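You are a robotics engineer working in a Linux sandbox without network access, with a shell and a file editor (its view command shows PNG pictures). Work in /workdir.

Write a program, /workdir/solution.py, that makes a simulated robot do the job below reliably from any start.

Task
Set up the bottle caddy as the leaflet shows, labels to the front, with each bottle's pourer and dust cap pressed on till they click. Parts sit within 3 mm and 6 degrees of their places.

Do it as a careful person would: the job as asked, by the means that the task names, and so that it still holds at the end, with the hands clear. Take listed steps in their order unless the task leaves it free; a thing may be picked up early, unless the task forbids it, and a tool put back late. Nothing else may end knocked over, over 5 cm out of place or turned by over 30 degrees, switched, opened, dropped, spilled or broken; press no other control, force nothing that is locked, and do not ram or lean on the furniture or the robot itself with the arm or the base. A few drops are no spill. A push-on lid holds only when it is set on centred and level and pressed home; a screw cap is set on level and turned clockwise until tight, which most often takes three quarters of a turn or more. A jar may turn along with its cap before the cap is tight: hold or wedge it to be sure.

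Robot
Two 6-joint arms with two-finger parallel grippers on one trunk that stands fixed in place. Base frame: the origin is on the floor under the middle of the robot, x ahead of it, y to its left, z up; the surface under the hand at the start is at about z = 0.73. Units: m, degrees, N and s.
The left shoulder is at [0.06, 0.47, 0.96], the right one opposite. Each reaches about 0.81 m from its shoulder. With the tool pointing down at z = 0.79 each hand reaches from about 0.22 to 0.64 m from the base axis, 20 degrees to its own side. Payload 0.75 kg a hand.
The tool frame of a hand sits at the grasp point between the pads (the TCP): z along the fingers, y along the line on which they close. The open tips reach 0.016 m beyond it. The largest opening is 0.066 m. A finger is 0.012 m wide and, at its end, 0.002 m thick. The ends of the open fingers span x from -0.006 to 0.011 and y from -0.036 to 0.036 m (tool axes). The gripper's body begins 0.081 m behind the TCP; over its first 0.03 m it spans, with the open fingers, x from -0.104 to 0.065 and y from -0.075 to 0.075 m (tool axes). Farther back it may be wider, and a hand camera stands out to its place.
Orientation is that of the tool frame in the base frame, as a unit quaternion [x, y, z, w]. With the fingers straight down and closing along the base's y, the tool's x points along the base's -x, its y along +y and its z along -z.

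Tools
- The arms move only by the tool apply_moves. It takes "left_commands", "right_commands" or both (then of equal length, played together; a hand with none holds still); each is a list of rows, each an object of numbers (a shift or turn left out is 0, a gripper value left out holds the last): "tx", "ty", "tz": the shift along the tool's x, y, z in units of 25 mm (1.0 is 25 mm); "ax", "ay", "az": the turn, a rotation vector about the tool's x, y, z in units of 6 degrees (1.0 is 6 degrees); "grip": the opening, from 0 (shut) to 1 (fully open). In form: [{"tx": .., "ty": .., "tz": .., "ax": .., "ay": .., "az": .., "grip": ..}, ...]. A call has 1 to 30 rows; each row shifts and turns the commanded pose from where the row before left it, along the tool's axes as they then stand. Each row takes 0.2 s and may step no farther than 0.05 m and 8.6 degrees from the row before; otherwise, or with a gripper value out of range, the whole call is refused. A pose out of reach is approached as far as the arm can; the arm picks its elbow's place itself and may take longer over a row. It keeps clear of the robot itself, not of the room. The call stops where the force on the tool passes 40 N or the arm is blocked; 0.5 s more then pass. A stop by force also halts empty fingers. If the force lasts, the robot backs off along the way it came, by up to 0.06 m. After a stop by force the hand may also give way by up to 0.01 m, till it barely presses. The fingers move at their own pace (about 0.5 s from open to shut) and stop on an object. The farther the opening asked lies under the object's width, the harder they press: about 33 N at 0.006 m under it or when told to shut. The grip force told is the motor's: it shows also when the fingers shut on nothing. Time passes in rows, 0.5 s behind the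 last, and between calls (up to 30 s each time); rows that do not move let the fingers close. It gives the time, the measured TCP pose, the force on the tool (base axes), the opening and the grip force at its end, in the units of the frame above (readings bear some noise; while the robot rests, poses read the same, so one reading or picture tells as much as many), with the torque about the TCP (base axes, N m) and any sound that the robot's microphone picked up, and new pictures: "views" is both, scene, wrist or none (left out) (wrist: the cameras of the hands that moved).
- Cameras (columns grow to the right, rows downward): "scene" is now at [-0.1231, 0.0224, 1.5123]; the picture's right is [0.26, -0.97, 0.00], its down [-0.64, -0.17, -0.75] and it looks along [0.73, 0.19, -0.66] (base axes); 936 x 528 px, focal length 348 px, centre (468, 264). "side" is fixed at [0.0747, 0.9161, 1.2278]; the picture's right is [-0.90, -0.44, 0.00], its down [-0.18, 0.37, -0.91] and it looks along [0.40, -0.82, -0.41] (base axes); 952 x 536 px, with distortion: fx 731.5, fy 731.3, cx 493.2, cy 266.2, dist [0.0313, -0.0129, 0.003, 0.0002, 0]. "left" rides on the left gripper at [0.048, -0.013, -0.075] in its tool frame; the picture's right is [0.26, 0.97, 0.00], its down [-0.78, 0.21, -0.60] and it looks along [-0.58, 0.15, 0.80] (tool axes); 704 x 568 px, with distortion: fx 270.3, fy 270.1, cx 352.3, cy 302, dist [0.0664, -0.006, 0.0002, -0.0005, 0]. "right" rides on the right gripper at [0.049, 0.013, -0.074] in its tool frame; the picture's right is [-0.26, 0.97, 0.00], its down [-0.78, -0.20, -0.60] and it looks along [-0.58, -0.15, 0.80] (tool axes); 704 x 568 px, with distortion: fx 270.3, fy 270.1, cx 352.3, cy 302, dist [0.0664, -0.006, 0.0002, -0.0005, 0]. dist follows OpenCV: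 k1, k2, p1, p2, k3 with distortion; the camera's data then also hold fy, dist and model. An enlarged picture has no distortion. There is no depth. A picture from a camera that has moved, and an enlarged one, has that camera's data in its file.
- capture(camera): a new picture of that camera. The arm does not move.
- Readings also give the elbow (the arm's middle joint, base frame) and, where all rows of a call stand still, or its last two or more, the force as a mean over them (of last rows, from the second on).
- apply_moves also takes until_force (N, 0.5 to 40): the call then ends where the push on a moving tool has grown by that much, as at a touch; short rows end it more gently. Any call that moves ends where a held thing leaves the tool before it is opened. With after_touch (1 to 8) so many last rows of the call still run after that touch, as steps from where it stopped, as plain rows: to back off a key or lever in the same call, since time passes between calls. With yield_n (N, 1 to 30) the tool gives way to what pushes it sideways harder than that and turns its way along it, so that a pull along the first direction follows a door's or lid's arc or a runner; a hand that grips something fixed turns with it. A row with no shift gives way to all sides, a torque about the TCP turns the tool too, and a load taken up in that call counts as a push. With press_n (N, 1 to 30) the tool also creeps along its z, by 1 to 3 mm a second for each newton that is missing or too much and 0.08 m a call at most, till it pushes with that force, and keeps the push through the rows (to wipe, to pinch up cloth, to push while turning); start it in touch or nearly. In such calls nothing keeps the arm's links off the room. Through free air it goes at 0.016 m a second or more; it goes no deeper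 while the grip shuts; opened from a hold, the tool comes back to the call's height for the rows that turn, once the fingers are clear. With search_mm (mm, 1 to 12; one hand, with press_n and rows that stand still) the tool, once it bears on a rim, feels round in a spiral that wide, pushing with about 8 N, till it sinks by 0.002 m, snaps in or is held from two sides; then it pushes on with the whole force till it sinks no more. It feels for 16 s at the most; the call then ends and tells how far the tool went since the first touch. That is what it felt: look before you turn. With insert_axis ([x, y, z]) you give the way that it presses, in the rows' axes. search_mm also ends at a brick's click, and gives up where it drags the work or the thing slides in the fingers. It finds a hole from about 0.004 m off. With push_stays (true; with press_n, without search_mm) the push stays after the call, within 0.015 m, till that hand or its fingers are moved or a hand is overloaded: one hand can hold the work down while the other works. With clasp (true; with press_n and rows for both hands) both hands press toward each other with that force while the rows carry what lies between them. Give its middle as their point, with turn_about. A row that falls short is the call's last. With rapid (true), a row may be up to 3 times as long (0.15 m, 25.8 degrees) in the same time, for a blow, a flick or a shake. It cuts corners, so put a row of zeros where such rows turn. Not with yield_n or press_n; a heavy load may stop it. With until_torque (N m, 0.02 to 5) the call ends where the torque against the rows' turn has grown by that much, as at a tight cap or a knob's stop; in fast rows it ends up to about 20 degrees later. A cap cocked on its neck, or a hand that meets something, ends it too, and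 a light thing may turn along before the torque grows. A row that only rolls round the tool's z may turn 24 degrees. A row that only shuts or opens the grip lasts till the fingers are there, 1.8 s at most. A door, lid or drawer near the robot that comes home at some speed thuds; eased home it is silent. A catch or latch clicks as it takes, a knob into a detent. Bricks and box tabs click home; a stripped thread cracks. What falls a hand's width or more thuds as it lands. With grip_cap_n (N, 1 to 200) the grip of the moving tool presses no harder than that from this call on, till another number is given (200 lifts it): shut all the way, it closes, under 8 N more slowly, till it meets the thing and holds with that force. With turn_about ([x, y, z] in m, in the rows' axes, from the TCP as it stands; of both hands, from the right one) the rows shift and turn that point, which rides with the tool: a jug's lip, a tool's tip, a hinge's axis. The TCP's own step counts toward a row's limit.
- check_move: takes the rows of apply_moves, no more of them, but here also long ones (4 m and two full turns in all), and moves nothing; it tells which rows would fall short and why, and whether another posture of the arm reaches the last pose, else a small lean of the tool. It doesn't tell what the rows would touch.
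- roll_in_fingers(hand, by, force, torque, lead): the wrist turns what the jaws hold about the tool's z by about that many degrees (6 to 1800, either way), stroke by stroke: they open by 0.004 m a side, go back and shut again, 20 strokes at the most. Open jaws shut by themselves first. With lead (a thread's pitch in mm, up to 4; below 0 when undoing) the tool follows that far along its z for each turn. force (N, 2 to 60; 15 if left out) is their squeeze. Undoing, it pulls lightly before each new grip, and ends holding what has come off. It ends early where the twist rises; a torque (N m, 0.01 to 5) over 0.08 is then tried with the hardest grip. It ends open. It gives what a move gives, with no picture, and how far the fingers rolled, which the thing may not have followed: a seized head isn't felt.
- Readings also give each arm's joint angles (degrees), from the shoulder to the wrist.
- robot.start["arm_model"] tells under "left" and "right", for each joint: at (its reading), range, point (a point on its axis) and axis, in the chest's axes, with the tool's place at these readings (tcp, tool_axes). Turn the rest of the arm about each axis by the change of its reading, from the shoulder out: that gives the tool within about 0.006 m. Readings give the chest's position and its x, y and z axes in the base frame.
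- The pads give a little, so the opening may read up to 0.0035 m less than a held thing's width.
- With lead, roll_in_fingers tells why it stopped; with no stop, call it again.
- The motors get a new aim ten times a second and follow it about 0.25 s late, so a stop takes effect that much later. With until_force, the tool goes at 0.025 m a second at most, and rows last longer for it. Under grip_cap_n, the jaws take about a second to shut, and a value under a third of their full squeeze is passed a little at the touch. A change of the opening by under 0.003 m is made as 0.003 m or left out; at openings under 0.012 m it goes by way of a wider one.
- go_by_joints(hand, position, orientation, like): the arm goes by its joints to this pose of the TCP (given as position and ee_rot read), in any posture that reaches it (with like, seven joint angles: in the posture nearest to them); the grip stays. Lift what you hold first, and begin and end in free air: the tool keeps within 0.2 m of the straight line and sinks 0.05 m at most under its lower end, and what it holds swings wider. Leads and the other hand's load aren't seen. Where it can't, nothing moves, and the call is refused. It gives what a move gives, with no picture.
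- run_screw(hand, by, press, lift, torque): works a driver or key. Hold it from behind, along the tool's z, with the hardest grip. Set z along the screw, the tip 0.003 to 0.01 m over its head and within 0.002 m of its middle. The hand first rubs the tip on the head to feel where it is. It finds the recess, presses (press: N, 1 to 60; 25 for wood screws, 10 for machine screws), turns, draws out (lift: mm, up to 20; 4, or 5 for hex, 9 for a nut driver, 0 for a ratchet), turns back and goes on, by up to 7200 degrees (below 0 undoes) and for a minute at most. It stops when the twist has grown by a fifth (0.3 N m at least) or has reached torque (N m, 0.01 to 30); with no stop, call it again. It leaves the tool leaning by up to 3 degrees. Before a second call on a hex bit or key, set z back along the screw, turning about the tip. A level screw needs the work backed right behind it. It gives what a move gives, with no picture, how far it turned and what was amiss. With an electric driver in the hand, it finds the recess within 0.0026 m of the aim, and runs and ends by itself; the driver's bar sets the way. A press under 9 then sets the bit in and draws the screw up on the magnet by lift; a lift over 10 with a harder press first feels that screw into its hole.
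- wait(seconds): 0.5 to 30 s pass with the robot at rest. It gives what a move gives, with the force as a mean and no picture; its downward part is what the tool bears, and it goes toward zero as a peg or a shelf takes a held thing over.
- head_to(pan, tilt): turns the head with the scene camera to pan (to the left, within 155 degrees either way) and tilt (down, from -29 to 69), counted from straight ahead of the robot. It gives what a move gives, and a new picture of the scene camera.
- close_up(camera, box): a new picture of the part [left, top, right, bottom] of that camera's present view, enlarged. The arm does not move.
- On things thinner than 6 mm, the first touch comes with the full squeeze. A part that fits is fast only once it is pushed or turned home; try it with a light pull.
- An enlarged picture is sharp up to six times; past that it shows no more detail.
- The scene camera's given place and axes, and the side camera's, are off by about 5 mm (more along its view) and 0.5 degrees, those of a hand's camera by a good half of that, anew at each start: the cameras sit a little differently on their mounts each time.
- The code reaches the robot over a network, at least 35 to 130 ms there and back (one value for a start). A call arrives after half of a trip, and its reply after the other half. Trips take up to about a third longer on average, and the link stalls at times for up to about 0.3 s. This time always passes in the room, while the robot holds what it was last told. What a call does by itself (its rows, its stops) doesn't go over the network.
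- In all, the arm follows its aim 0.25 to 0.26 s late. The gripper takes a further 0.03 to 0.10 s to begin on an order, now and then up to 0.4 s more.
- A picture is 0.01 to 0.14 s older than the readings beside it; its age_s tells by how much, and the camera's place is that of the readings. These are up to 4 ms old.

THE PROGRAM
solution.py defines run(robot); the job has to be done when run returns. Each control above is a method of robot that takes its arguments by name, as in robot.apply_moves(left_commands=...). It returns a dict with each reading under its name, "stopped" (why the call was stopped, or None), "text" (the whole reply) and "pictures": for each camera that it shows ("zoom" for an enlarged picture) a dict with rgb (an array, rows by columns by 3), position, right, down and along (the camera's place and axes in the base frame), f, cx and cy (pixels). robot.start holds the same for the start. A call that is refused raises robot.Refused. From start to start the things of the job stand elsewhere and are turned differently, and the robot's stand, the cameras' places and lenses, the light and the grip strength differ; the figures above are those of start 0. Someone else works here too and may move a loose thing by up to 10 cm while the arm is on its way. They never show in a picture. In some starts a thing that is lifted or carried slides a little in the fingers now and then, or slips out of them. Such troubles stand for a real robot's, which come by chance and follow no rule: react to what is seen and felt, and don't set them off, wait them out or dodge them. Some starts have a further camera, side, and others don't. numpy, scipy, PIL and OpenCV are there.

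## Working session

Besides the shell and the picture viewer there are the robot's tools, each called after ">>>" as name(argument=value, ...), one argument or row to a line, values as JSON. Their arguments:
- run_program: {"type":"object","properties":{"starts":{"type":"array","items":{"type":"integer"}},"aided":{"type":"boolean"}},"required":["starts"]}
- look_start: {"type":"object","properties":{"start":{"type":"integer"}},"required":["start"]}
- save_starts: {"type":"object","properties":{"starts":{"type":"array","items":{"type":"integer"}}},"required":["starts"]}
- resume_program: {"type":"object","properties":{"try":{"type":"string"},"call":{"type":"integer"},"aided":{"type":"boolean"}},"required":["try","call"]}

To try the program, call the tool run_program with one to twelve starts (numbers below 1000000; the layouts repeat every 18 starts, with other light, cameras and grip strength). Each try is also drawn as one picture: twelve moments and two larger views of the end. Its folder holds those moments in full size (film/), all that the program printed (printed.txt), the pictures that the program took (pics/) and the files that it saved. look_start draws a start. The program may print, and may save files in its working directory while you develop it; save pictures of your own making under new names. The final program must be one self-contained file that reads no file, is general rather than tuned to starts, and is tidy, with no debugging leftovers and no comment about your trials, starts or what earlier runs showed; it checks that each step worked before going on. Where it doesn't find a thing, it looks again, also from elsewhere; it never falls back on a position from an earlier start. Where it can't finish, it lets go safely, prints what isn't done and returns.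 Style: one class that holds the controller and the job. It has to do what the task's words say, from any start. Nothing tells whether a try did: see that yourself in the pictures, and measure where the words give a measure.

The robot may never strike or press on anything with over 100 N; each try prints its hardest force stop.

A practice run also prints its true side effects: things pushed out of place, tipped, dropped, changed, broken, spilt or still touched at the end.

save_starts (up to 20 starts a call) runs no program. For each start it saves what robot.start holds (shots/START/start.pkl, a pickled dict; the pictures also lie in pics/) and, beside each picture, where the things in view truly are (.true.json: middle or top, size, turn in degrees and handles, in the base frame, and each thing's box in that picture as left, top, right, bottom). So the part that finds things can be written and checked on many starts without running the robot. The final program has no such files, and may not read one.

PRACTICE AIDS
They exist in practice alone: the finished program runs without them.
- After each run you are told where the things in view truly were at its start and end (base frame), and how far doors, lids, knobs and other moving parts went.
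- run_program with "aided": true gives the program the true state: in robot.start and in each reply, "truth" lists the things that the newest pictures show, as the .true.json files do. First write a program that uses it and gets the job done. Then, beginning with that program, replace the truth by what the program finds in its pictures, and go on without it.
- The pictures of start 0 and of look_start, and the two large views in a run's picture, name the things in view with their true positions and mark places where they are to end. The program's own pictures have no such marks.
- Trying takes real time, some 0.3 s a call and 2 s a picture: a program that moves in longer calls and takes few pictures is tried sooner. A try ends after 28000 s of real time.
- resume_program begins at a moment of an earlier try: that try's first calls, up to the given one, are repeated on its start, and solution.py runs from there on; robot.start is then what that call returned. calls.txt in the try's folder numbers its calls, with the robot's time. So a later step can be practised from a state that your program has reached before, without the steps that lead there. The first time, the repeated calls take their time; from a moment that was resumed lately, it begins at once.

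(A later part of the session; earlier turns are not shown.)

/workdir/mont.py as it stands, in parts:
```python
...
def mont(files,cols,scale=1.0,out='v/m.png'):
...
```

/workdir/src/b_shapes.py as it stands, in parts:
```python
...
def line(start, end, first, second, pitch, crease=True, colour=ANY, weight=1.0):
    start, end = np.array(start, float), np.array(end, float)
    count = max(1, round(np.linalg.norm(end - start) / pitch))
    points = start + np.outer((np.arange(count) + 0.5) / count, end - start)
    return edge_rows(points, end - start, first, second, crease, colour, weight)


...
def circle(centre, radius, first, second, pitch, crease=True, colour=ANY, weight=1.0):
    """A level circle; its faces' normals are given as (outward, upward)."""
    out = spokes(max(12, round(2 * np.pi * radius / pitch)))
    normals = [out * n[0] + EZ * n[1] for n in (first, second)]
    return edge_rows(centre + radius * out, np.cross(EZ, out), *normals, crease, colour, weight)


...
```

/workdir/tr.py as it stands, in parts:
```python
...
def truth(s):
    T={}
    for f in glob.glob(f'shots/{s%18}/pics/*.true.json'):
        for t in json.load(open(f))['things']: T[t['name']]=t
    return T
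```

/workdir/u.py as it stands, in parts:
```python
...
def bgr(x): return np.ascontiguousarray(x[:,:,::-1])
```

```bash
cd /workdir; cat src/a_geometry.py src/b_shapes.py; cat u.py tr.py mont.py
```

```text
"""Set up the bottle caddy: bottles, pourers, dust caps and measures, in the leaflet's order."""
from types import SimpleNamespace as Record

import cv2
import numpy as np
from scipy.spatial import ConvexHull
from scipy.spatial.transform import Rotation

MM = 0.001
DEG = np.pi / 180
EX, EY, EZ = np.eye(3)


# ---------------------------------------------------------------- poses (4 x 4 matrices)

def unit(v):
    v = np.asarray(v, float)
    return v / np.maximum(np.linalg.norm(v, axis=-1, keepdims=True), 1e-12)


def wrap(angle):
    return (angle + np.pi) % (2 * np.pi) - np.pi


def turn(vector):
    return cv2.Rodrigues(np.asarray(vector, float))[0]


def frame(place=(0, 0, 0), axes=None):
    pose = np.eye(4)
    pose[:3, 3] = place
    if axes is not None:
        pose[:3, :3] = axes
    return pose


def inverse(pose):
    return frame(-pose[:3, :3].T @ pose[:3, 3], pose[:3, :3].T)


def carry(pose, points):
    return np.asarray(points) @ pose[:3, :3].T + pose[:3, 3]


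def nudged(pose, step):
    """The pose shifted by step[:3] and turned about its own origin by step[3:]."""
    return frame(pose[:3, 3] + step[:3], turn(step[3:]) @ pose[:3, :3])


def difference(pose, origin):
    """The step with which nudged() leads from origin to pose."""
    spin = Rotation.from_matrix(pose[:3, :3] @ origin[:3, :3].T).as_rotvec()
    return np.r_[pose[:3, 3] - origin[:3, 3], spin]


def shifted(pose, shift):
    return frame(pose[:3, 3] + shift, pose[:3, :3])


def cross_matrix(v):
    return np.array([[0, -v[2], v[1]], [v[2], 0, -v[0]], [-v[1], v[0], 0]])


def lever(arm):
    """Turns a small motion about one point into the same motion about that point plus arm."""
    matrix = np.eye(6)
    matrix[:3, 3:] = -cross_matrix(arm)
    return matrix


def spread(shift_mm, turn_deg, axes=np.eye(3)):
    """Covariance of a pose from its standard deviations along and about the given axes."""
    sigma = np.r_[np.ones(3) * shift_mm * MM, np.ones(3) * turn_deg * DEG]
    both = np.kron(np.eye(2), axes)
    return both @ np.diag(sigma ** 2) @ both.T


# ---------------------------------------------------------------- shapes (given in mm)
# An edge sample is a row: point, direction, the normals of the two faces that meet there,
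# whether it shows as a crease (else only on the outline), the colour on its inner side, weight.

ANY, GREEN, RED, YELLOW, WINE, DARK = range(6)


def edge_rows(points, along, first, second, crease, colour, weight):
    count = len(points)
    vectors = [np.broadcast_to(unit(v), (count, 3)) for v in (along, first, second)]
    return np.hstack([np.asarray(points) * MM, *vectors, np.tile([crease, colour, weight], (count, 1))])


def line(start, end, first, second, pitch, crease=True, colour=ANY, weight=1.0):
    start, end = np.array(start, float), np.array(end, float)
    count = max(1, round(np.linalg.norm(end - start) / pitch))
    points = start + np.outer((np.arange(count) + 0.5) / count, end - start)
    return edge_rows(points, end - start, first, second, crease, colour, weight)


def spokes(count, phase=0.0):
    angle = (np.arange(count) + phase) * 2 * np.pi / count
    return np.c_[np.cos(angle), np.sin(angle), np.zeros(count)]


def circle(centre, radius, first, second, pitch, crease=True, colour=ANY, weight=1.0):
    """A level circle; its faces' normals are given as (outward, upward)."""
    out = spokes(max(12, round(2 * np.pi * radius / pitch)))
    normals = [out * n[0] + EZ * n[1] for n in (first, second)]
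    return edge_rows(centre + radius * out, np.cross(EZ, out), *normals, crease, colour, weight)


def rectangle(centre, half, first, second, pitch, **kind):
    """A level rectangle; its faces' normals are given as (outward, upward)."""
    half = np.r_[half, 0]
    rows = []
    for out in spokes(4):
        middle, reach = centre + out * half, np.cross(EZ, out) * half
        normals = [out * n[0] + EZ * n[1] for n in (first, second)]
        rows.append(line(middle - reach, middle + reach, *normals, pitch, **kind))
    return np.vstack(rows)


def uprights(half, low, high, pitch, **kind):
    return np.vstack([line((x * half[0], y * half[1], low), (x * half[0], y * half[1], high),
                           x * EX, y * EY, pitch, **kind) for x in (-1, 1) for y in (-1, 1)])


def patch(x0, x1, y, z0, z1, pitch, **kind):
    """The border of a label on a face that looks along -y."""
    corners = np.array([(x0, y, z0), (x1, y, z0), (x1, y, z1), (x0, y, z1)], float)
    rows = []
    for start, end in zip(corners, np.roll(corners, -1, axis=0)):
        out = unit(np.cross(EY, end - start))
        rows.append(line(start, end, -EY, out, pitch, crease=2, **kind))
    return np.vstack(rows)


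def solid(points):
    """A convex solid as planes (normal, offset), negative inside."""
    planes = ConvexHull(np.asarray(points, float) * MM).equations
    return planes[np.unique(planes.round(5), axis=0, return_index=True)[1]]


def block(low, high):
    return solid([(x, y, z) for x in (low[0], high[0]) for y in (low[1], high[1]) for z in (low[2], high[2])])


SQUARE_POCKETS = {GREEN: -104, RED: -34, YELLOW: 36}
ROUND_POCKETS = {"large measure": (96, 16, 20.3), "small measure": (138, -16, 17.3)}


def caddy_shape():
    edges = [rectangle(36 * EZ, (160, 45), (1, 0), (0, 1), 4), uprights((160, 45), 6, 34, 4, crease=False)]
    for colour, x in SQUARE_POCKETS.items():
        edges.append(rectangle(np.array([x, 0, 34]), (24, 24), (-1, 0), (-1, 1), 4))
        edges.append(rectangle(np.array([x, 0, 36]), (26, 26), (0, 1), (-1, 1), 4, crease=False))
    for x, y, radius in ROUND_POCKETS.values():
        edges.append(circle((x, y, 34), radius - 2, (-1, 0), (-1, 1), 4))
        edges.append(circle((x, y, 36), radius, (0, 1), (-1, 1), 4, crease=False))
    return Record(edges=np.vstack(edges), solids=[block((-160, -45, 0), (160, 45, 36))])
import numpy as np,cv2,json,pickle
from mont import mont
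np.set_printoptions(suppress=True,linewidth=200,precision=4)
def loadpic(base):
    p={k:(np.array(v) if isinstance(v,list) else v) for k,v in json.load(open(base+'.json')).items()}
    p['rgb']=cv2.imread(base+'.png')[:,:,::-1].copy(); return p
def bgr(x): return np.ascontiguousarray(x[:,:,::-1])
import json,glob,numpy as np
def truth(s):
    T={}
    for f in glob.glob(f'shots/{s%18}/pics/*.true.json'):
        for t in json.load(open(f))['things']: T[t['name']]=t
    return T
import sys,cv2,numpy as np
def mont(files,cols,scale=1.0,out='v/m.png'):
    ims=[cv2.imread(f) if isinstance(f,str) else f for f in files]
    ims=[cv2.resize(i,None,fx=scale,fy=scale,interpolation=cv2.INTER_AREA if scale<1 else cv2.INTER_CUBIC) for i in ims]
    h=max(i.shape[0] for i in ims);w=max(i.shape[1] for i in ims)
    rows=(len(ims)+cols-1)//cols
    M=np.zeros((rows*h,cols*w,3),np.uint8)
    for k,i in enumerate(ims):
        M[k//cols*h:k//cols*h+i.shape[0],k%cols*w:k%cols*w+i.shape[1]]=i
    cv2.imwrite(out,M)
if __name__=='__main__':
    mont(sys.argv[4:],int(sys.argv[2]),float(sys.argv[3]),sys.argv[1])
```

```bash
cd /workdir; cat exp/fit0.py; cat exp/e4.py
```

```text
def make_view(pic):
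    axes=Rotation.from_matrix(np.c_[pic['right'],pic['down'],pic['along']]).as_matrix()
    return Record(rgb=pic['rgb'].astype(np.float32),pose=frame(pic['position'],axes),f=np.array([pic['f'],pic.get('fy',pic['f'])]),centre=np.array([pic['cx'],pic['cy']])-.5,dist=pic.get('dist'),mask=None)
def project(view,P):
    c=carry(inverse(view.pose),P); z=np.maximum(c[...,2:],1e-3); xy=np.clip(c[...,:2]/z,-2,2)
    if view.dist is not None:
        k1,k2,p1,p2,_=view.dist; x,y=xy[...,0],xy[...,1]; r=x*x+y*y; g=1+k1*r+k2*r*r
        xy=np.stack([x*g+2*p1*x*y+p2*(r+2*x*x),y*g+p1*(r+2*y*y)+2*p2*x*y],-1)
    return xy*view.f+view.centre
def outline(view,E,pose):
    eye=carry(inverse(pose),view.pose[:3,3]); ray=eye-E[:,:3]
    a=(ray*E[:,6:9]).sum(1)>0; b=(ray*E[:,9:12]).sum(1)>0
    E=E[np.where(E[:,12]==2,a,np.where(E[:,12]==1,a|b,a^b))]
    P=carry(pose,E[:,:3]); px=project(view,P); H,W=view.rgb.shape[:2]
    ok=(px>3).all(1)&(px[:,0]<W-4)&(px[:,1]<H-4)
    E,P,px=E[ok],P[ok],px[ok]
    if view.mask is not None:
        ok=view.mask[px[:,1].astype(int),px[:,0].astype(int)]>0; E,P,px=E[ok],P[ok],px[ok]
    D=np.stack([(project(view,P+1e-5*e)-px)/1e-5 for e in np.eye(3)],2)
    t=unit(np.einsum('nij,nj->ni',D,E[:,3:6]@pose[:3,:3].T)); n=np.c_[t[:,1],-t[:,0]]
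    J=np.concatenate([D,np.cross((P-pose[:3,3])[:,None],D)],2)
    return E,px,n,J
def samp(im,xy): return cv2.remap(im,xy.astype(np.float32),None,cv2.INTER_LINEAR,borderMode=cv2.BORDER_REPLICATE)
def coarse(view,E,pose,cov,rng=np.random.default_rng(0)):
    E,px,n,J=outline(view,E,pose); L=np.linalg.cholesky(cov); J=J@L
    G=np.einsum('nij,nik->jk',J,J)/len(J); seeds=np.zeros((1,6))
    for d,w in [(8,100),(5,8),(3,4),(2,2)]:
        im=np.log(cv2.GaussianBlur(view.rgb,(0,0),d/2.5)+8)
        S=np.linalg.cholesky(np.linalg.inv(np.eye(6)+G/w**2))
        X=seeds[rng.integers(len(seeds),size=2000)]+rng.normal(size=(2000,6))@S.T
        xy=px+np.einsum('nij,kj->kni',J,X)
        g=np.linalg.norm(samp(im,xy+d*n)-samp(im,xy-d*n),axis=2)
        g=g/(g+.4)
        if view.mask is not None: g=np.where(samp(view.mask,xy)>0,g,.4)
        sc=g.mean(1)-.002*(X**2).sum(1)
        seeds=X[np.argsort(-sc)[:12]]
    return nudged(pose,L@seeds[0])
def refine(view,E,prior,cov,pose):
    im=cv2.GaussianBlur(view.rgb,(0,0),.8); info=np.linalg.inv(cov)
    for sig in [4,3,2,1.5,1,.7,.7]:
        e,px,n,J=outline(view,E,pose); A=np.einsum('ni,nij->nj',n,J)
        s=np.arange(-int(3*sig)-3,int(3*sig)+4.)
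        pr=samp(im,px[:,None]+s[None,:,None]*n[:,None])
        g=np.linalg.norm(pr[:,2:]-pr[:,:-2],axis=2); lev=pr[:,2:-2].mean(2)+15
        l,m,r=g[:,:-2],g[:,1:-1],g[:,2:]
        at=s[2:-2]+np.clip(.5*(r-l)/np.maximum(2*m-l-r,1e-6),-.5,.5)
        st=(m/lev)**2; st=st/(st+.02)*((m>=l)&(m>r))
        dx=np.zeros(6); x0=difference(pose,prior)
        for it in range(5):
            res=at-(A@dx)[:,None]; w=st*np.exp(-.5*(res/sig)**2); W=w.sum(1); y=(w*at).sum(1)/(W+1e-9); W=W/(W+.15)
            Hh=(A.T*W)@A/sig**2/2
            dx=np.linalg.solve(Hh+info,A.T@(W*y)/sig**2/2-info@x0)
        pose=nudged(pose,dx)
    return Record(pose=pose,info=Hh,q=W.mean(),n=len(W),e=e,res=y-A@dx,W=W,px=px,nrm=n)
def draw(view,E,pose,im=None,col=(0,255,0)):
    im=bgr(view.rgb.astype(np.uint8)) if im is None else im
    for p in outline(view,E,pose)[1]: cv2.circle(im,(int(p[0]*16),int(p[1]*16)),10,col,-1,cv2.LINE_AA,4)
    return im
def run(robot):
    c=Ctl(robot); rng=np.random.default_rng(2)
    park={h:([.22,SH[h][1]*1.25,1.03],tool(np.sign(SH[h][1])*35,0)) for h in SH}
    for h in SH: c.joints(h,*park[h])
    c.r=robot.head_to(pan=0,tilt=50); pic=c.r['pictures']['scene']; c.note('left','scene',pic); T={t['name']:t for t in c.r['truth']}
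    for P,half in[([.6,.3,.8],150),([.6,-.3,.8],150),([.7,0,.85],150),([.5,.3,.78],120),([.5,0,.75],120),([.5,-.27,.75],120)]: c.note('left','scenez',c.snap('scene',boxat(pic,P,half)))
    for h in SH:
        sg=1 if h=='left' else -1; n=0
        while n<36:
            q=np.radians([-sg*rng.uniform(10,65),rng.uniform(-20,55),rng.uniform(35,135),rng.uniform(-70,70),rng.uniform(-50,110),rng.uniform(-165,165)])
            p,R=fk(h,q); cam=p+R@MOUNT[h][0]; look=R@MOUNT[h][1]; to=np.array([.7,0,.82])-cam; to/=np.linalg.norm(to)
            if not(.95<p[2]<1.1) or p[0]>.56 or p[0]<.2 or abs(q[4])<.2 or R[2,2]>-.4 or to@(look+R[:,2])/1.9<.8: continue
            if n%5==0 and q[4]>0: continue
            try: c.joints(h,p,R,np.sign(q[4]))
            except robot.Refused as e: print('refused',e); continue
            c.move(h,p,still=1)
            c.note(h,'rand',c.snap(h)); n+=1
        c.joints(h,*park[h])
    if abs(T['bottle caddy']['centre'][0]-.513)<.003:
        for h,names in(('left',['square red bitter bottle','square pimento dram bottle','square vermouth bottle','large thimble measure']),('right',['small thimble measure','yellow pourer','red dust cap','yellow dust cap'])):
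            for nme in names:
                P=np.array(T[nme]['centre']); a0=np.degrees(np.arctan2(*(P-SH[h])[1::-1])); top=P*[1,1,0]+[0,0,T[nme]['foot_top_z'][1]]
                for az,tilt,roll in[(0,0,0),(0,45,0),(35,35,0),(0,0,100),(0,0,-100)]:
                    R=tool(a0+az,tilt)@rz(np.radians(roll)); p=top+[0,0,.07]-.03*R[:,2]
                    try: c.joints(h,p+[0,0,.08],R); c.move(h,p,R,still=1)
                    except Exception as e: print('refused',nme,az,tilt,roll,str(e)[:50]); continue
                    w=c.snap(h); c.note(h,'near',w); c.note(h,'zoom:'+nme,c.snap(h,boxat(w,P+[0,0,.01],150 if 'bottle' in nme else 75))); c.move(h,p+[0,0,.08])
            c.joints(h,*park[h])
        for h,o in(('left','right'),('right','left')):
            sg=1 if h=='left' else -1
            c.joints(o,[.33,-sg*.13,1.08],tool(sg*90,54)) ; c.move(o,c.cmd[o][0])
            for roll,g in[(0,1),(45,1),(90,1),(135,1),(-45,1),(-90,1),(-135,1),(90,0),(-90,.4)][:9 if h=='left' else 3]:
                try: c.joints(h,[.33,sg*.1,.97],tool(roll,0))
                except robot.Refused as e: print(roll,e); continue
                c.move(h,c.cmd[h][0],grip=g,still=4); c.note(o,'hand',c.snap(o))
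            c.joints(h,*park[h]); c.joints(o,*park[o])
    c.save()
```

```bash
cd /workdir; cat exp/sfm.py; cat exp/k2.py; cat summ.py
```

```text
# offline ground truth of wrist camera poses: SIFT bundle adjustment
import sys; sys.path[:0]=['.','exp']
from u import *
exec(open('src/a_geometry.py').read())
import scipy.sparse as sp, scipy.sparse.linalg as spl
def features(p,mask):
    sift=cv2.SIFT_create(contrastThreshold=.02,enable_precise_upscale=True)
    k,d=sift.detectAndCompute(cv2.cvtColor(p['rgb'],cv2.COLOR_RGB2GRAY),mask)
    ok=[i for i,x in enumerate(k) if x.size<9]
    if not ok: return np.zeros((0,2)),np.zeros((0,128),np.float32)
    K=np.array([[p['f'],0,p['cx']-.5],[0,p['fy'],p['cy']-.5],[0,0,1]])
    d=d[ok]; d=np.sqrt(d/d.sum(1,keepdims=True))
    return cv2.undistortPointsIter(np.float32([k[i].pt for i in ok])[:,None],K,np.array(p['dist']),None,None,(3,30,1e-6))[:,0].astype(float),d
def bundle(F,cams,tol=.03):
    cams0=[c.copy() for c in cams]; n=len(F); par={}
    def find(a):
        while par.setdefault(a,a)!=a: par[a]=par[par[a]]; a=par[a]
        return a
    rays=[unit(np.c_[f[0],np.ones(len(f[0]))])@c[:3,:3].T for f,c in zip(F,cams)]
    for i in range(n):
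        for j in range(i):
            if min(len(F[i][1]),len(F[j][1]))<5: continue
            S=2-2*F[i][1]@F[j][1].T; b=S.argmin(1); s2=np.partition(S,1,axis=1)
            a=np.nonzero((s2[:,0]<.4*s2[:,1])&(S.argmin(0)[b]==np.arange(len(b))))[0]; b=b[a]
            t=unit(cams[i][:3,3]-cams[j][:3,3]); nn=unit(np.cross(t,rays[i][a])); ok=abs((nn*rays[j][b]).sum(1))<tol
            if ok.sum()<8: continue
            for x,y in zip(a[ok],b[ok]): par[find((i,x))]=find((j,y))
    tr={}
    for a in list(par): tr.setdefault(find(a),[]).append(a)
    X=[];obs=[]
    for t in tr.values():
        if len(t)<3 or len({i for i,_ in t})<len(t)*.8: continue
        d=np.array([rays[i][k] for i,k in t]); o=np.array([cams[i][:3,3] for i,k in t]); M=np.eye(3)-d[:,:,None]*d[:,None]
        if np.linalg.eigvalsh(M.sum(0))[0]<.004: continue
        x=np.linalg.solve(M.sum(0),np.einsum('nij,nj->i',M,o))
        if (unit(x-o)*d).sum(1).min()<np.cos(tol*1.5): continue
        obs+=[(i,len(X),*F[i][0][k]) for i,k in t]; X.append(x)
    X=np.array(X); obs=np.array(obs); ci,pi=obs[:,0].astype(int),obs[:,1].astype(int); m=len(obs)
    for it in range(25):
        Cm=np.array(cams); R=Cm[ci,:3,:3]; d=X[pi]-Cm[ci,:3,3]; c=np.einsum('nji,nj->ni',R,d); r=(obs[:,2:]-c[:,:2]/c[:,2:])*270
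        D=np.zeros((m,2,3)); D[:,0,0]=D[:,1,1]=1/c[:,2]; D[:,:,2]=-c[:,:2]/c[:,2:]**2; D=270*D@R.transpose(0,2,1)
        Jc=np.concatenate([-D,-np.cross(d[:,None],D)],2); s=max(.4,4*.7**it); w=1/np.sqrt(1+(r**2).sum(1)/s**2)/.4
        J=np.concatenate([Jc,D],2)*w[:,None,None]; cols=np.c_[ci[:,None]*6+np.arange(6),6*n+pi[:,None]*3+np.arange(3)]
        A=sp.csr_matrix((J.ravel(),(np.repeat(np.arange(2*m),9),np.repeat(cols,2,axis=0).ravel())),shape=(2*m,6*n+3*len(X)))
        x0=np.array([difference(a,b) for a,b in zip(cams,cams0)]); sg=np.r_[[.005]*3,[.02]*3]
        pw=(1/sg**2/(1+((x0/sg)**2).sum(1,keepdims=True)*4)).ravel()
        H=(A.T@A+sp.diags(np.r_[pw,np.ones(3*len(X))*10])).tocsr(); g=A.T@(r*w[:,None]).ravel()-np.r_[pw*x0.ravel(),np.zeros(3*len(X))]
        V=H[6*n:,6*n:].tobsr((3,3)); V.data=np.linalg.inv(V.data); Wm=H[:6*n,6*n:]; Y=Wm@V
        Sc=(H[:6*n,:6*n]-Y@Wm.T).toarray(); dc=np.linalg.solve(Sc,g[:6*n]-Y@g[6*n:]); dx=V@(g[6*n:]-Wm.T@dc)
        cams=[nudged(c,dc[6*i:6*i+6]) for i,c in enumerate(cams)]; X=X+dx.reshape(-1,3)
    print(len(X),m,'median px',np.median(np.linalg.norm(r,axis=1)))
    return cams,[H[6*i:6*i+6,6*i:6*i+6].toarray() for i in range(n)],np.bincount(ci,minlength=n),X
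if __name__=='__main__':
  for run in sys.argv[1:]:
    L=[e for e in pickle.load(open(run+'/log.pkl','rb')) if e['tag'] in('rand','step')]; D=pickle.load(open(run+'/cams.pkl','rb'))
    masks={}
    for h in('left','right'):
        g=np.stack([e['pic']['rgb'][...,0].astype(float)-e['pic']['rgb'][...,2] for e in L if e['h']==h and e['tag']=='rand'])
        masks[h]=cv2.erode((cv2.blur(np.percentile(g,90,axis=0),(3,3))>22).astype(np.uint8),np.ones((13,13)))
    cams,info,cnt,X=bundle([features(e['pic'],masks[e['h']]) for e in L],[e['cam'] for e in D])
    for e,c,i,k in zip(D,cams,info,cnt): e.update(cam=c,info=i,q=float(k>40))
    pickle.dump(D,open(run+'/cams2.pkl','wb'))
import sys; sys.path[:0]=['.','exp']
from u import *; import lib0 as l0
for f in['src/a_geometry.py']: exec(open(f).read())
def chain(h,q):
    S=l0.SH[h]; R1=l0.rz(q[0]); R2=R1@l0.ry(q[1]+l0.OFF); E=S+l0.A*R2[:,2]; R3=R2@l0.ry(q[2]-l0.OFF); W=E+l0.B*R3[:,2]
    R4=R3@l0.rz(q[3]); R5=R4@l0.ry(q[4])
    return np.array([S,S,E,W,W,W]),np.array([EZ,R1[:,1],R1[:,1],R3[:,2],R4[:,1],R5[:,2]])
def feats(e):
    h=e['h'];q=l0.qread(e['r'],h);P,Ax=chain(h,q);c=e['read'][:3,3]
    J=np.vstack([np.cross(Ax,c-P).T,Ax.T])
    p,R=l0.pose(e['r'],h)
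    ms=[(1,.8,(P[1]+P[2])/2),(2,.7,(P[2]+P[3])/2),(5,.9,P[3]+.07*R[:,2])]
    tau=np.array([sum(Ax[j]@np.cross(x-P[j],-9.81*m*EZ) for k,m,x in ms if k>=j) for j in range(6)])
    qc=l0.ik(h,*e['cmd'],np.sign(q[4])); lag=wrap(q-qc)/DEG
    dirn=np.clip((lag-[0,1.6,.15,0,.15,0])/[.2,1.1,.45,.35,.35,.35],-1,1)
    return dict(off=J*2*DEG,mount=np.kron(np.eye(2),R)*np.r_[[3*MM]*3,[.4*DEG]*3],base=lever(c-[.474,.031,.75])*np.r_[[.5*MM]*3,.01*DEG,.01*DEG,.4*DEG],
      base6=lever(c-l0.SH[h])*np.r_[[5*MM]*3,[1*DEG]*3], mountR=np.kron(np.eye(2),R)[:,3:]*3*DEG,
      grav=(J*tau*DEG*[0,.3,.5,2,2,0])[:,1:5],lash=J*dirn*.5*DEG,gsign=(J*np.tanh(tau/.05)*DEG)[:,3:5],scale=J*(q-[0,.5,1.2,0,1,0])*.02,
      sin=np.hstack([J*np.sin(q),J*np.cos(q)])*DEG,sin2=np.hstack([J*np.sin(2*q),J*np.cos(2*q)])*DEG,
      link=np.vstack([np.c_[unit(P[2]-P[1]),Ax[3]],np.zeros((3,2))])*3*MM),tau,dirn
if __name__=='__main__':
 for run in sys.argv[1:]:
  D=pickle.load(open(run+'/cams2.pkl','rb'))
  for h in('left','right'):
    L=[e for i,e in enumerate(D) if e['h']==h and e['q']>.62 and (e['tag']=='rand' or i%6==0)]
    F=[feats(e)[0] for e in L]; Y=[difference(e['cam'],e['read']) for e in L]
    Wh=[np.linalg.cholesky(np.linalg.inv(np.linalg.inv(e['info'])*4+spread(.3,.06))).T for e in L]
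    print(run,h,len(L))
    for extra in([],['grav'],['lash'],['gsign'],['scale'],['sin'],['sin2'],['link'],['mountR'],['grav','gsign'],['grav','gsign','lash'],['grav','gsign','scale'],['grav','gsign','lash','scale']):
        ks=["off","mount","base6"]+extra
        X=[np.hstack([f[k] for k in ks]) for f in F]; w=np.ones(len(L))
        for it in range(6):
            A=np.vstack([a*W@x for a,W,x in zip(w,Wh,X)]); b=np.hstack([a*W@y for a,W,y in zip(w,Wh,Y)])
            th=np.linalg.solve(A.T@A+np.eye(A.shape[1]),A.T@b)
            res=np.array([y-x@th for x,y in zip(X,Y)]); chi=np.array([np.linalg.norm(W@r) for W,r in zip(Wh,res)]); w=1/np.sqrt(1+(chi/np.median(chi)/2)**2)
        print('  %-32s'%' '.join(extra),'chi %.2f'%np.median(chi),np.round(np.median(abs(res),0)*1.48/np.r_[[MM]*3,[DEG]*3],2))
    i=0
    for k in ks: n=F[0][k].shape[1]; print('     ',k,np.round(th[i:i+n],2)); i+=n
import json,glob,pickle,sys
for s in range(18):
    T={}
    for f in glob.glob(f'shots/{s}/pics/*.true.json'):
        for t in json.load(open(f))['things']: T[t['name']]=t
    d=pickle.load(open(f'shots/{s}/start.pkl','rb'))
    print('==',s,d['left_position'],d['right_position'],d['head pan, tilt'],d['chest position'],list(d['pictures']), d['pictures']['scene']['position'], d['pictures']['scene']['f'], d['pictures']['left']['f'])
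    for n,t in sorted(T.items()):
        print('   %-32s'%n,t['centre'],t['size'],t['yaw'],t['tilt'],t['foot_top_z'],{k:v for k,v in t.items() if k not in('name','centre','size','yaw','tilt','foot_top_z','box')})
```

View /workdir/start0/pics/000_scene.png

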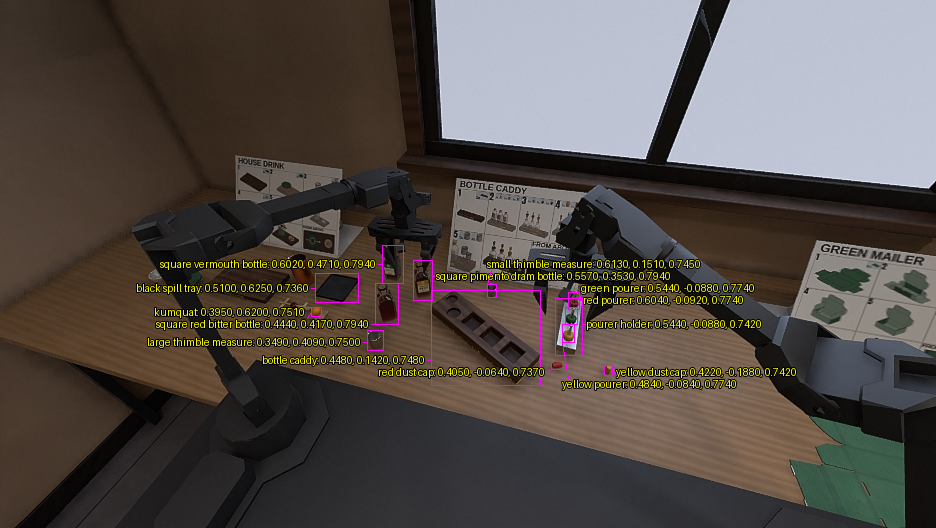

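```bash
cd /workdir; cat > lay.py <<'E'
from u import *; import tr
ims=[]
for s in range(18):
    T=tr.truth(s); S=330; im=np.full((270,500,3),255,np.uint8)
    def px(p): return (int(250-p[1]*S),int(300-p[0]*S))
    for y in(.47,-.47): cv2.circle(im,px((.06,y)),int(.59*S),(200,200,200)); cv2.circle(im,px((.06,y)),int(.76*S),(230,210,210))
    for n,t in T.items():
        c=np.array(t['centre'][:2]); a=np.radians(t['yaw']); R=np.array([[np.cos(a),-np.sin(a)],[np.sin(a),np.cos(a)]]); h=np.array(t['size'][:2])/2
        col=(0,160,0) if('green ' in n and 'mail' not in n) or 'verm' in n else (0,0,220) if 'red ' in n else (0,170,220) if 'yellow' in n or 'pimento' in n else (200,0,0) if 'thimble' in n else (0,0,0) if 'caddy' in n or 'holder' in n else (150,150,150)
        cv2.polylines(im,[np.array([px(c+R@(h*k)) for k in[(1,1),(1,-1),(-1,-1),(-1,1)]])],True,col,1,cv2.LINE_AA)
        if 'square' in n or n=='bottle caddy': cv2.line(im,px(c),px(c+R@[0,-.04]),col,1)
    cv2.putText(im,str(s),(5,20),0,.7,(0,0,0),2); ims.append(im)
mont(ims,3,1,'v/lay.png')
E
python3 lay.py; python3 summ.py | sed -n 1,24p | cut -c1-220
python3 - <<'E'
import sys; sys.path[:0]=['/workdir']
from u import *
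L=pickle.load(open('/workdir/runs/007_start3/log.pkl','rb'))
print([(i,e['tag']) for i,e in enumerate(L) if e['tag'] not in('rand','near')])
mont([bgr(e['pic']['rgb']) for e in L[:7] if True][0:1]+[bgr(e['pic']['rgb']) for e in L[4:7]],2,1,'/workdir/v/a.png')
E
```

```text
== 0 [0.3956, 0.2975, 1.0059] [0.2881, -0.0349, 1.0694] [15.0, 41.1] [-0.0, -0.0001, 0.9601] ['scene', 'right', 'left', 'side'] [-0.1231  0.0224  1.5123] 347.7 270.3
   black spill tray                 [0.51, 0.625, 0.736] [0.1, 0.1, 0.012] -90.0 0 [0.73, 0.742] {}
   bottle caddy                     [0.448, 0.142, 0.748] [0.32, 0.09, 0.036] 60.0 0 [0.73, 0.766] {}
   green dust cap                   [0.644, -0.192, 0.742] [0.015, 0.015, 0.024] -79.0 0 [0.73, 0.754] {}
   green pourer                     [0.544, -0.088, 0.774] [0.029, 0.029, 0.072] -94.0 0 [0.738, 0.81] {}
   kumquat                          [0.395, 0.62, 0.751] [0.026, 0.025, 0.026] -90.0 0 [0.738, 0.764] {}
   large thimble measure            [0.349, 0.409, 0.75] [0.035, 0.035, 0.04] 94.0 0 [0.73, 0.77] {}
   pourer holder                    [0.544, -0.088, 0.742] [0.05, 0.18, 0.024] -94.0 0 [0.73, 0.754] {}
   red dust cap                     [0.405, -0.064, 0.737] [0.015, 0.015, 0.024] 116.0 90 [0.73, 0.745] {}
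   red pourer                       [0.604, -0.092, 0.774] [0.029, 0.029, 0.072] -94.0 0 [0.738, 0.81] {}
   small thimble measure            [0.613, 0.151, 0.745] [0.029, 0.029, 0.031] -15.0 0 [0.73, 0.761] {}
   square pimento dram bottle       [0.557, 0.353, 0.794] [0.046, 0.046, 0.128] -61.0 0 [0.73, 0.858] {}
   square red bitter bottle         [0.444, 0.417, 0.794] [0.046, 0.046, 0.128] -142.0 0 [0.73, 0.858] {}
   square vermouth bottle           [0.602, 0.471, 0.794] [0.046, 0.046, 0.128] -88.0 0 [0.73, 0.858] {}
   yellow dust cap                  [0.422, -0.188, 0.742] [0.015, 0.015, 0.024] -112.0 0 [0.73, 0.754] {}
   yellow pourer                    [0.484, -0.084, 0.774] [0.029, 0.029, 0.072] -94.0 0 [0.738, 0.81] {}
== 1 [0.3255, 0.1411, 1.0551] [0.2609, -0.1266, 1.0813] [0.2, 49.9] [-0.0001, 0.0, 0.96] ['scene', 'right', 'left', 'side'] [-1.2760e-01  3.0000e-04  1.4996e+00] 431.9 270.3
   bottle caddy                     [0.521, 0.017, 0.748] [0.32, 0.09, 0.036] -60.0 0 [0.73, 0.766] {}
   green dust cap                   [0.63, -0.22, 0.742] [0.015, 0.015, 0.024] -113.0 0 [0.73, 0.754] {}
   green pourer                     [0.494, -0.194, 0.774] [0.029, 0.029, 0.072] -89.0 0 [0.738, 0.81] {}
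   large thimble measure            [0.274, 0.051, 0.75] [0.035, 0.035, 0.04] 93.0 0 [0.73, 0.77] {}
   pourer holder                    [0.494, -0.194, 0.742] [0.05, 0.18, 0.024] -89.0 0 [0.73, 0.754] {}
   red dust cap                     [0.348, -0.252, 0.742] [0.015, 0.015, 0.024] -117.0 0 [0.73, 0.754] {}
   red pourer                       [0.554, -0.193, 0.774] [0.029, 0.029, 0.072] -89.0 0 [0.738, 0.81] {}
[(0, 'scene'), (1, 'scenez'), (2, 'scenez'), (3, 'scenez'), (4, 'scenez'), (5, 'scenez'), (6, 'scenez'), (80, 'zoom:square red bitter bottle'), (82, 'zoom:square red bitter bottle'), (84, 'zoom:square red bitter bottle'), (86, 'zoom:square red bitter bottle'), (88, 'zoom:square red bitter bottle'), (90, 'zoom:square pimento dram bottle'), (92, 'zoom:square pimento dram bottle'), (94, 'zoom:square vermouth bottle'), (96, 'zoom:square vermouth bottle'), (98, 'zoom:square vermouth bottle'), (100, 'zoom:square vermouth bottle'), (102, 'zoom:square vermouth bottle'), (104, 'zoom:large thimble measure'), (106, 'zoom:large thimble measure'), (108, 'zoom:large thimble measure'), (110, 'zoom:large thimble measure'), (112, 'zoom:large thimble measure'), (114, 'zoom:small thimble measure'), (116, 'zoom:small thimble measure'), (118, 'zoom:small thimble measure'), (120, 'zoom:small thimble measure'), (122, 'zoom:small thimble measure'), (124, 'zoom:yellow pourer'), (126, 'zoom:yellow pourer'), (128, 'zoom:yellow pourer'), (130, 'zoom:yellow pourer'), (132, 'zoom:yellow pourer'), (134, 'zoom:red dust cap'), (136, 'zoom:red dust cap'), (138, 'zoom:red dust cap'), (140, 'zoom:red dust cap'), (142, 'zoom:red dust cap'), (144, 'zoom:yellow dust cap'), (146, 'zoom:yellow dust cap'), (148, 'zoom:yellow dust cap'), (150, 'zoom:yellow dust cap'), (152, 'zoom:yellow dust cap'), (153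, 'hand'), (154, 'hand'), (155, 'hand'), (156, 'hand'), (157, 'hand'), (158, 'hand'), (159, 'hand'), (160, 'hand'), (161, 'hand'), (162, 'hand'), (163, 'hand'), (164, 'hand')]
```

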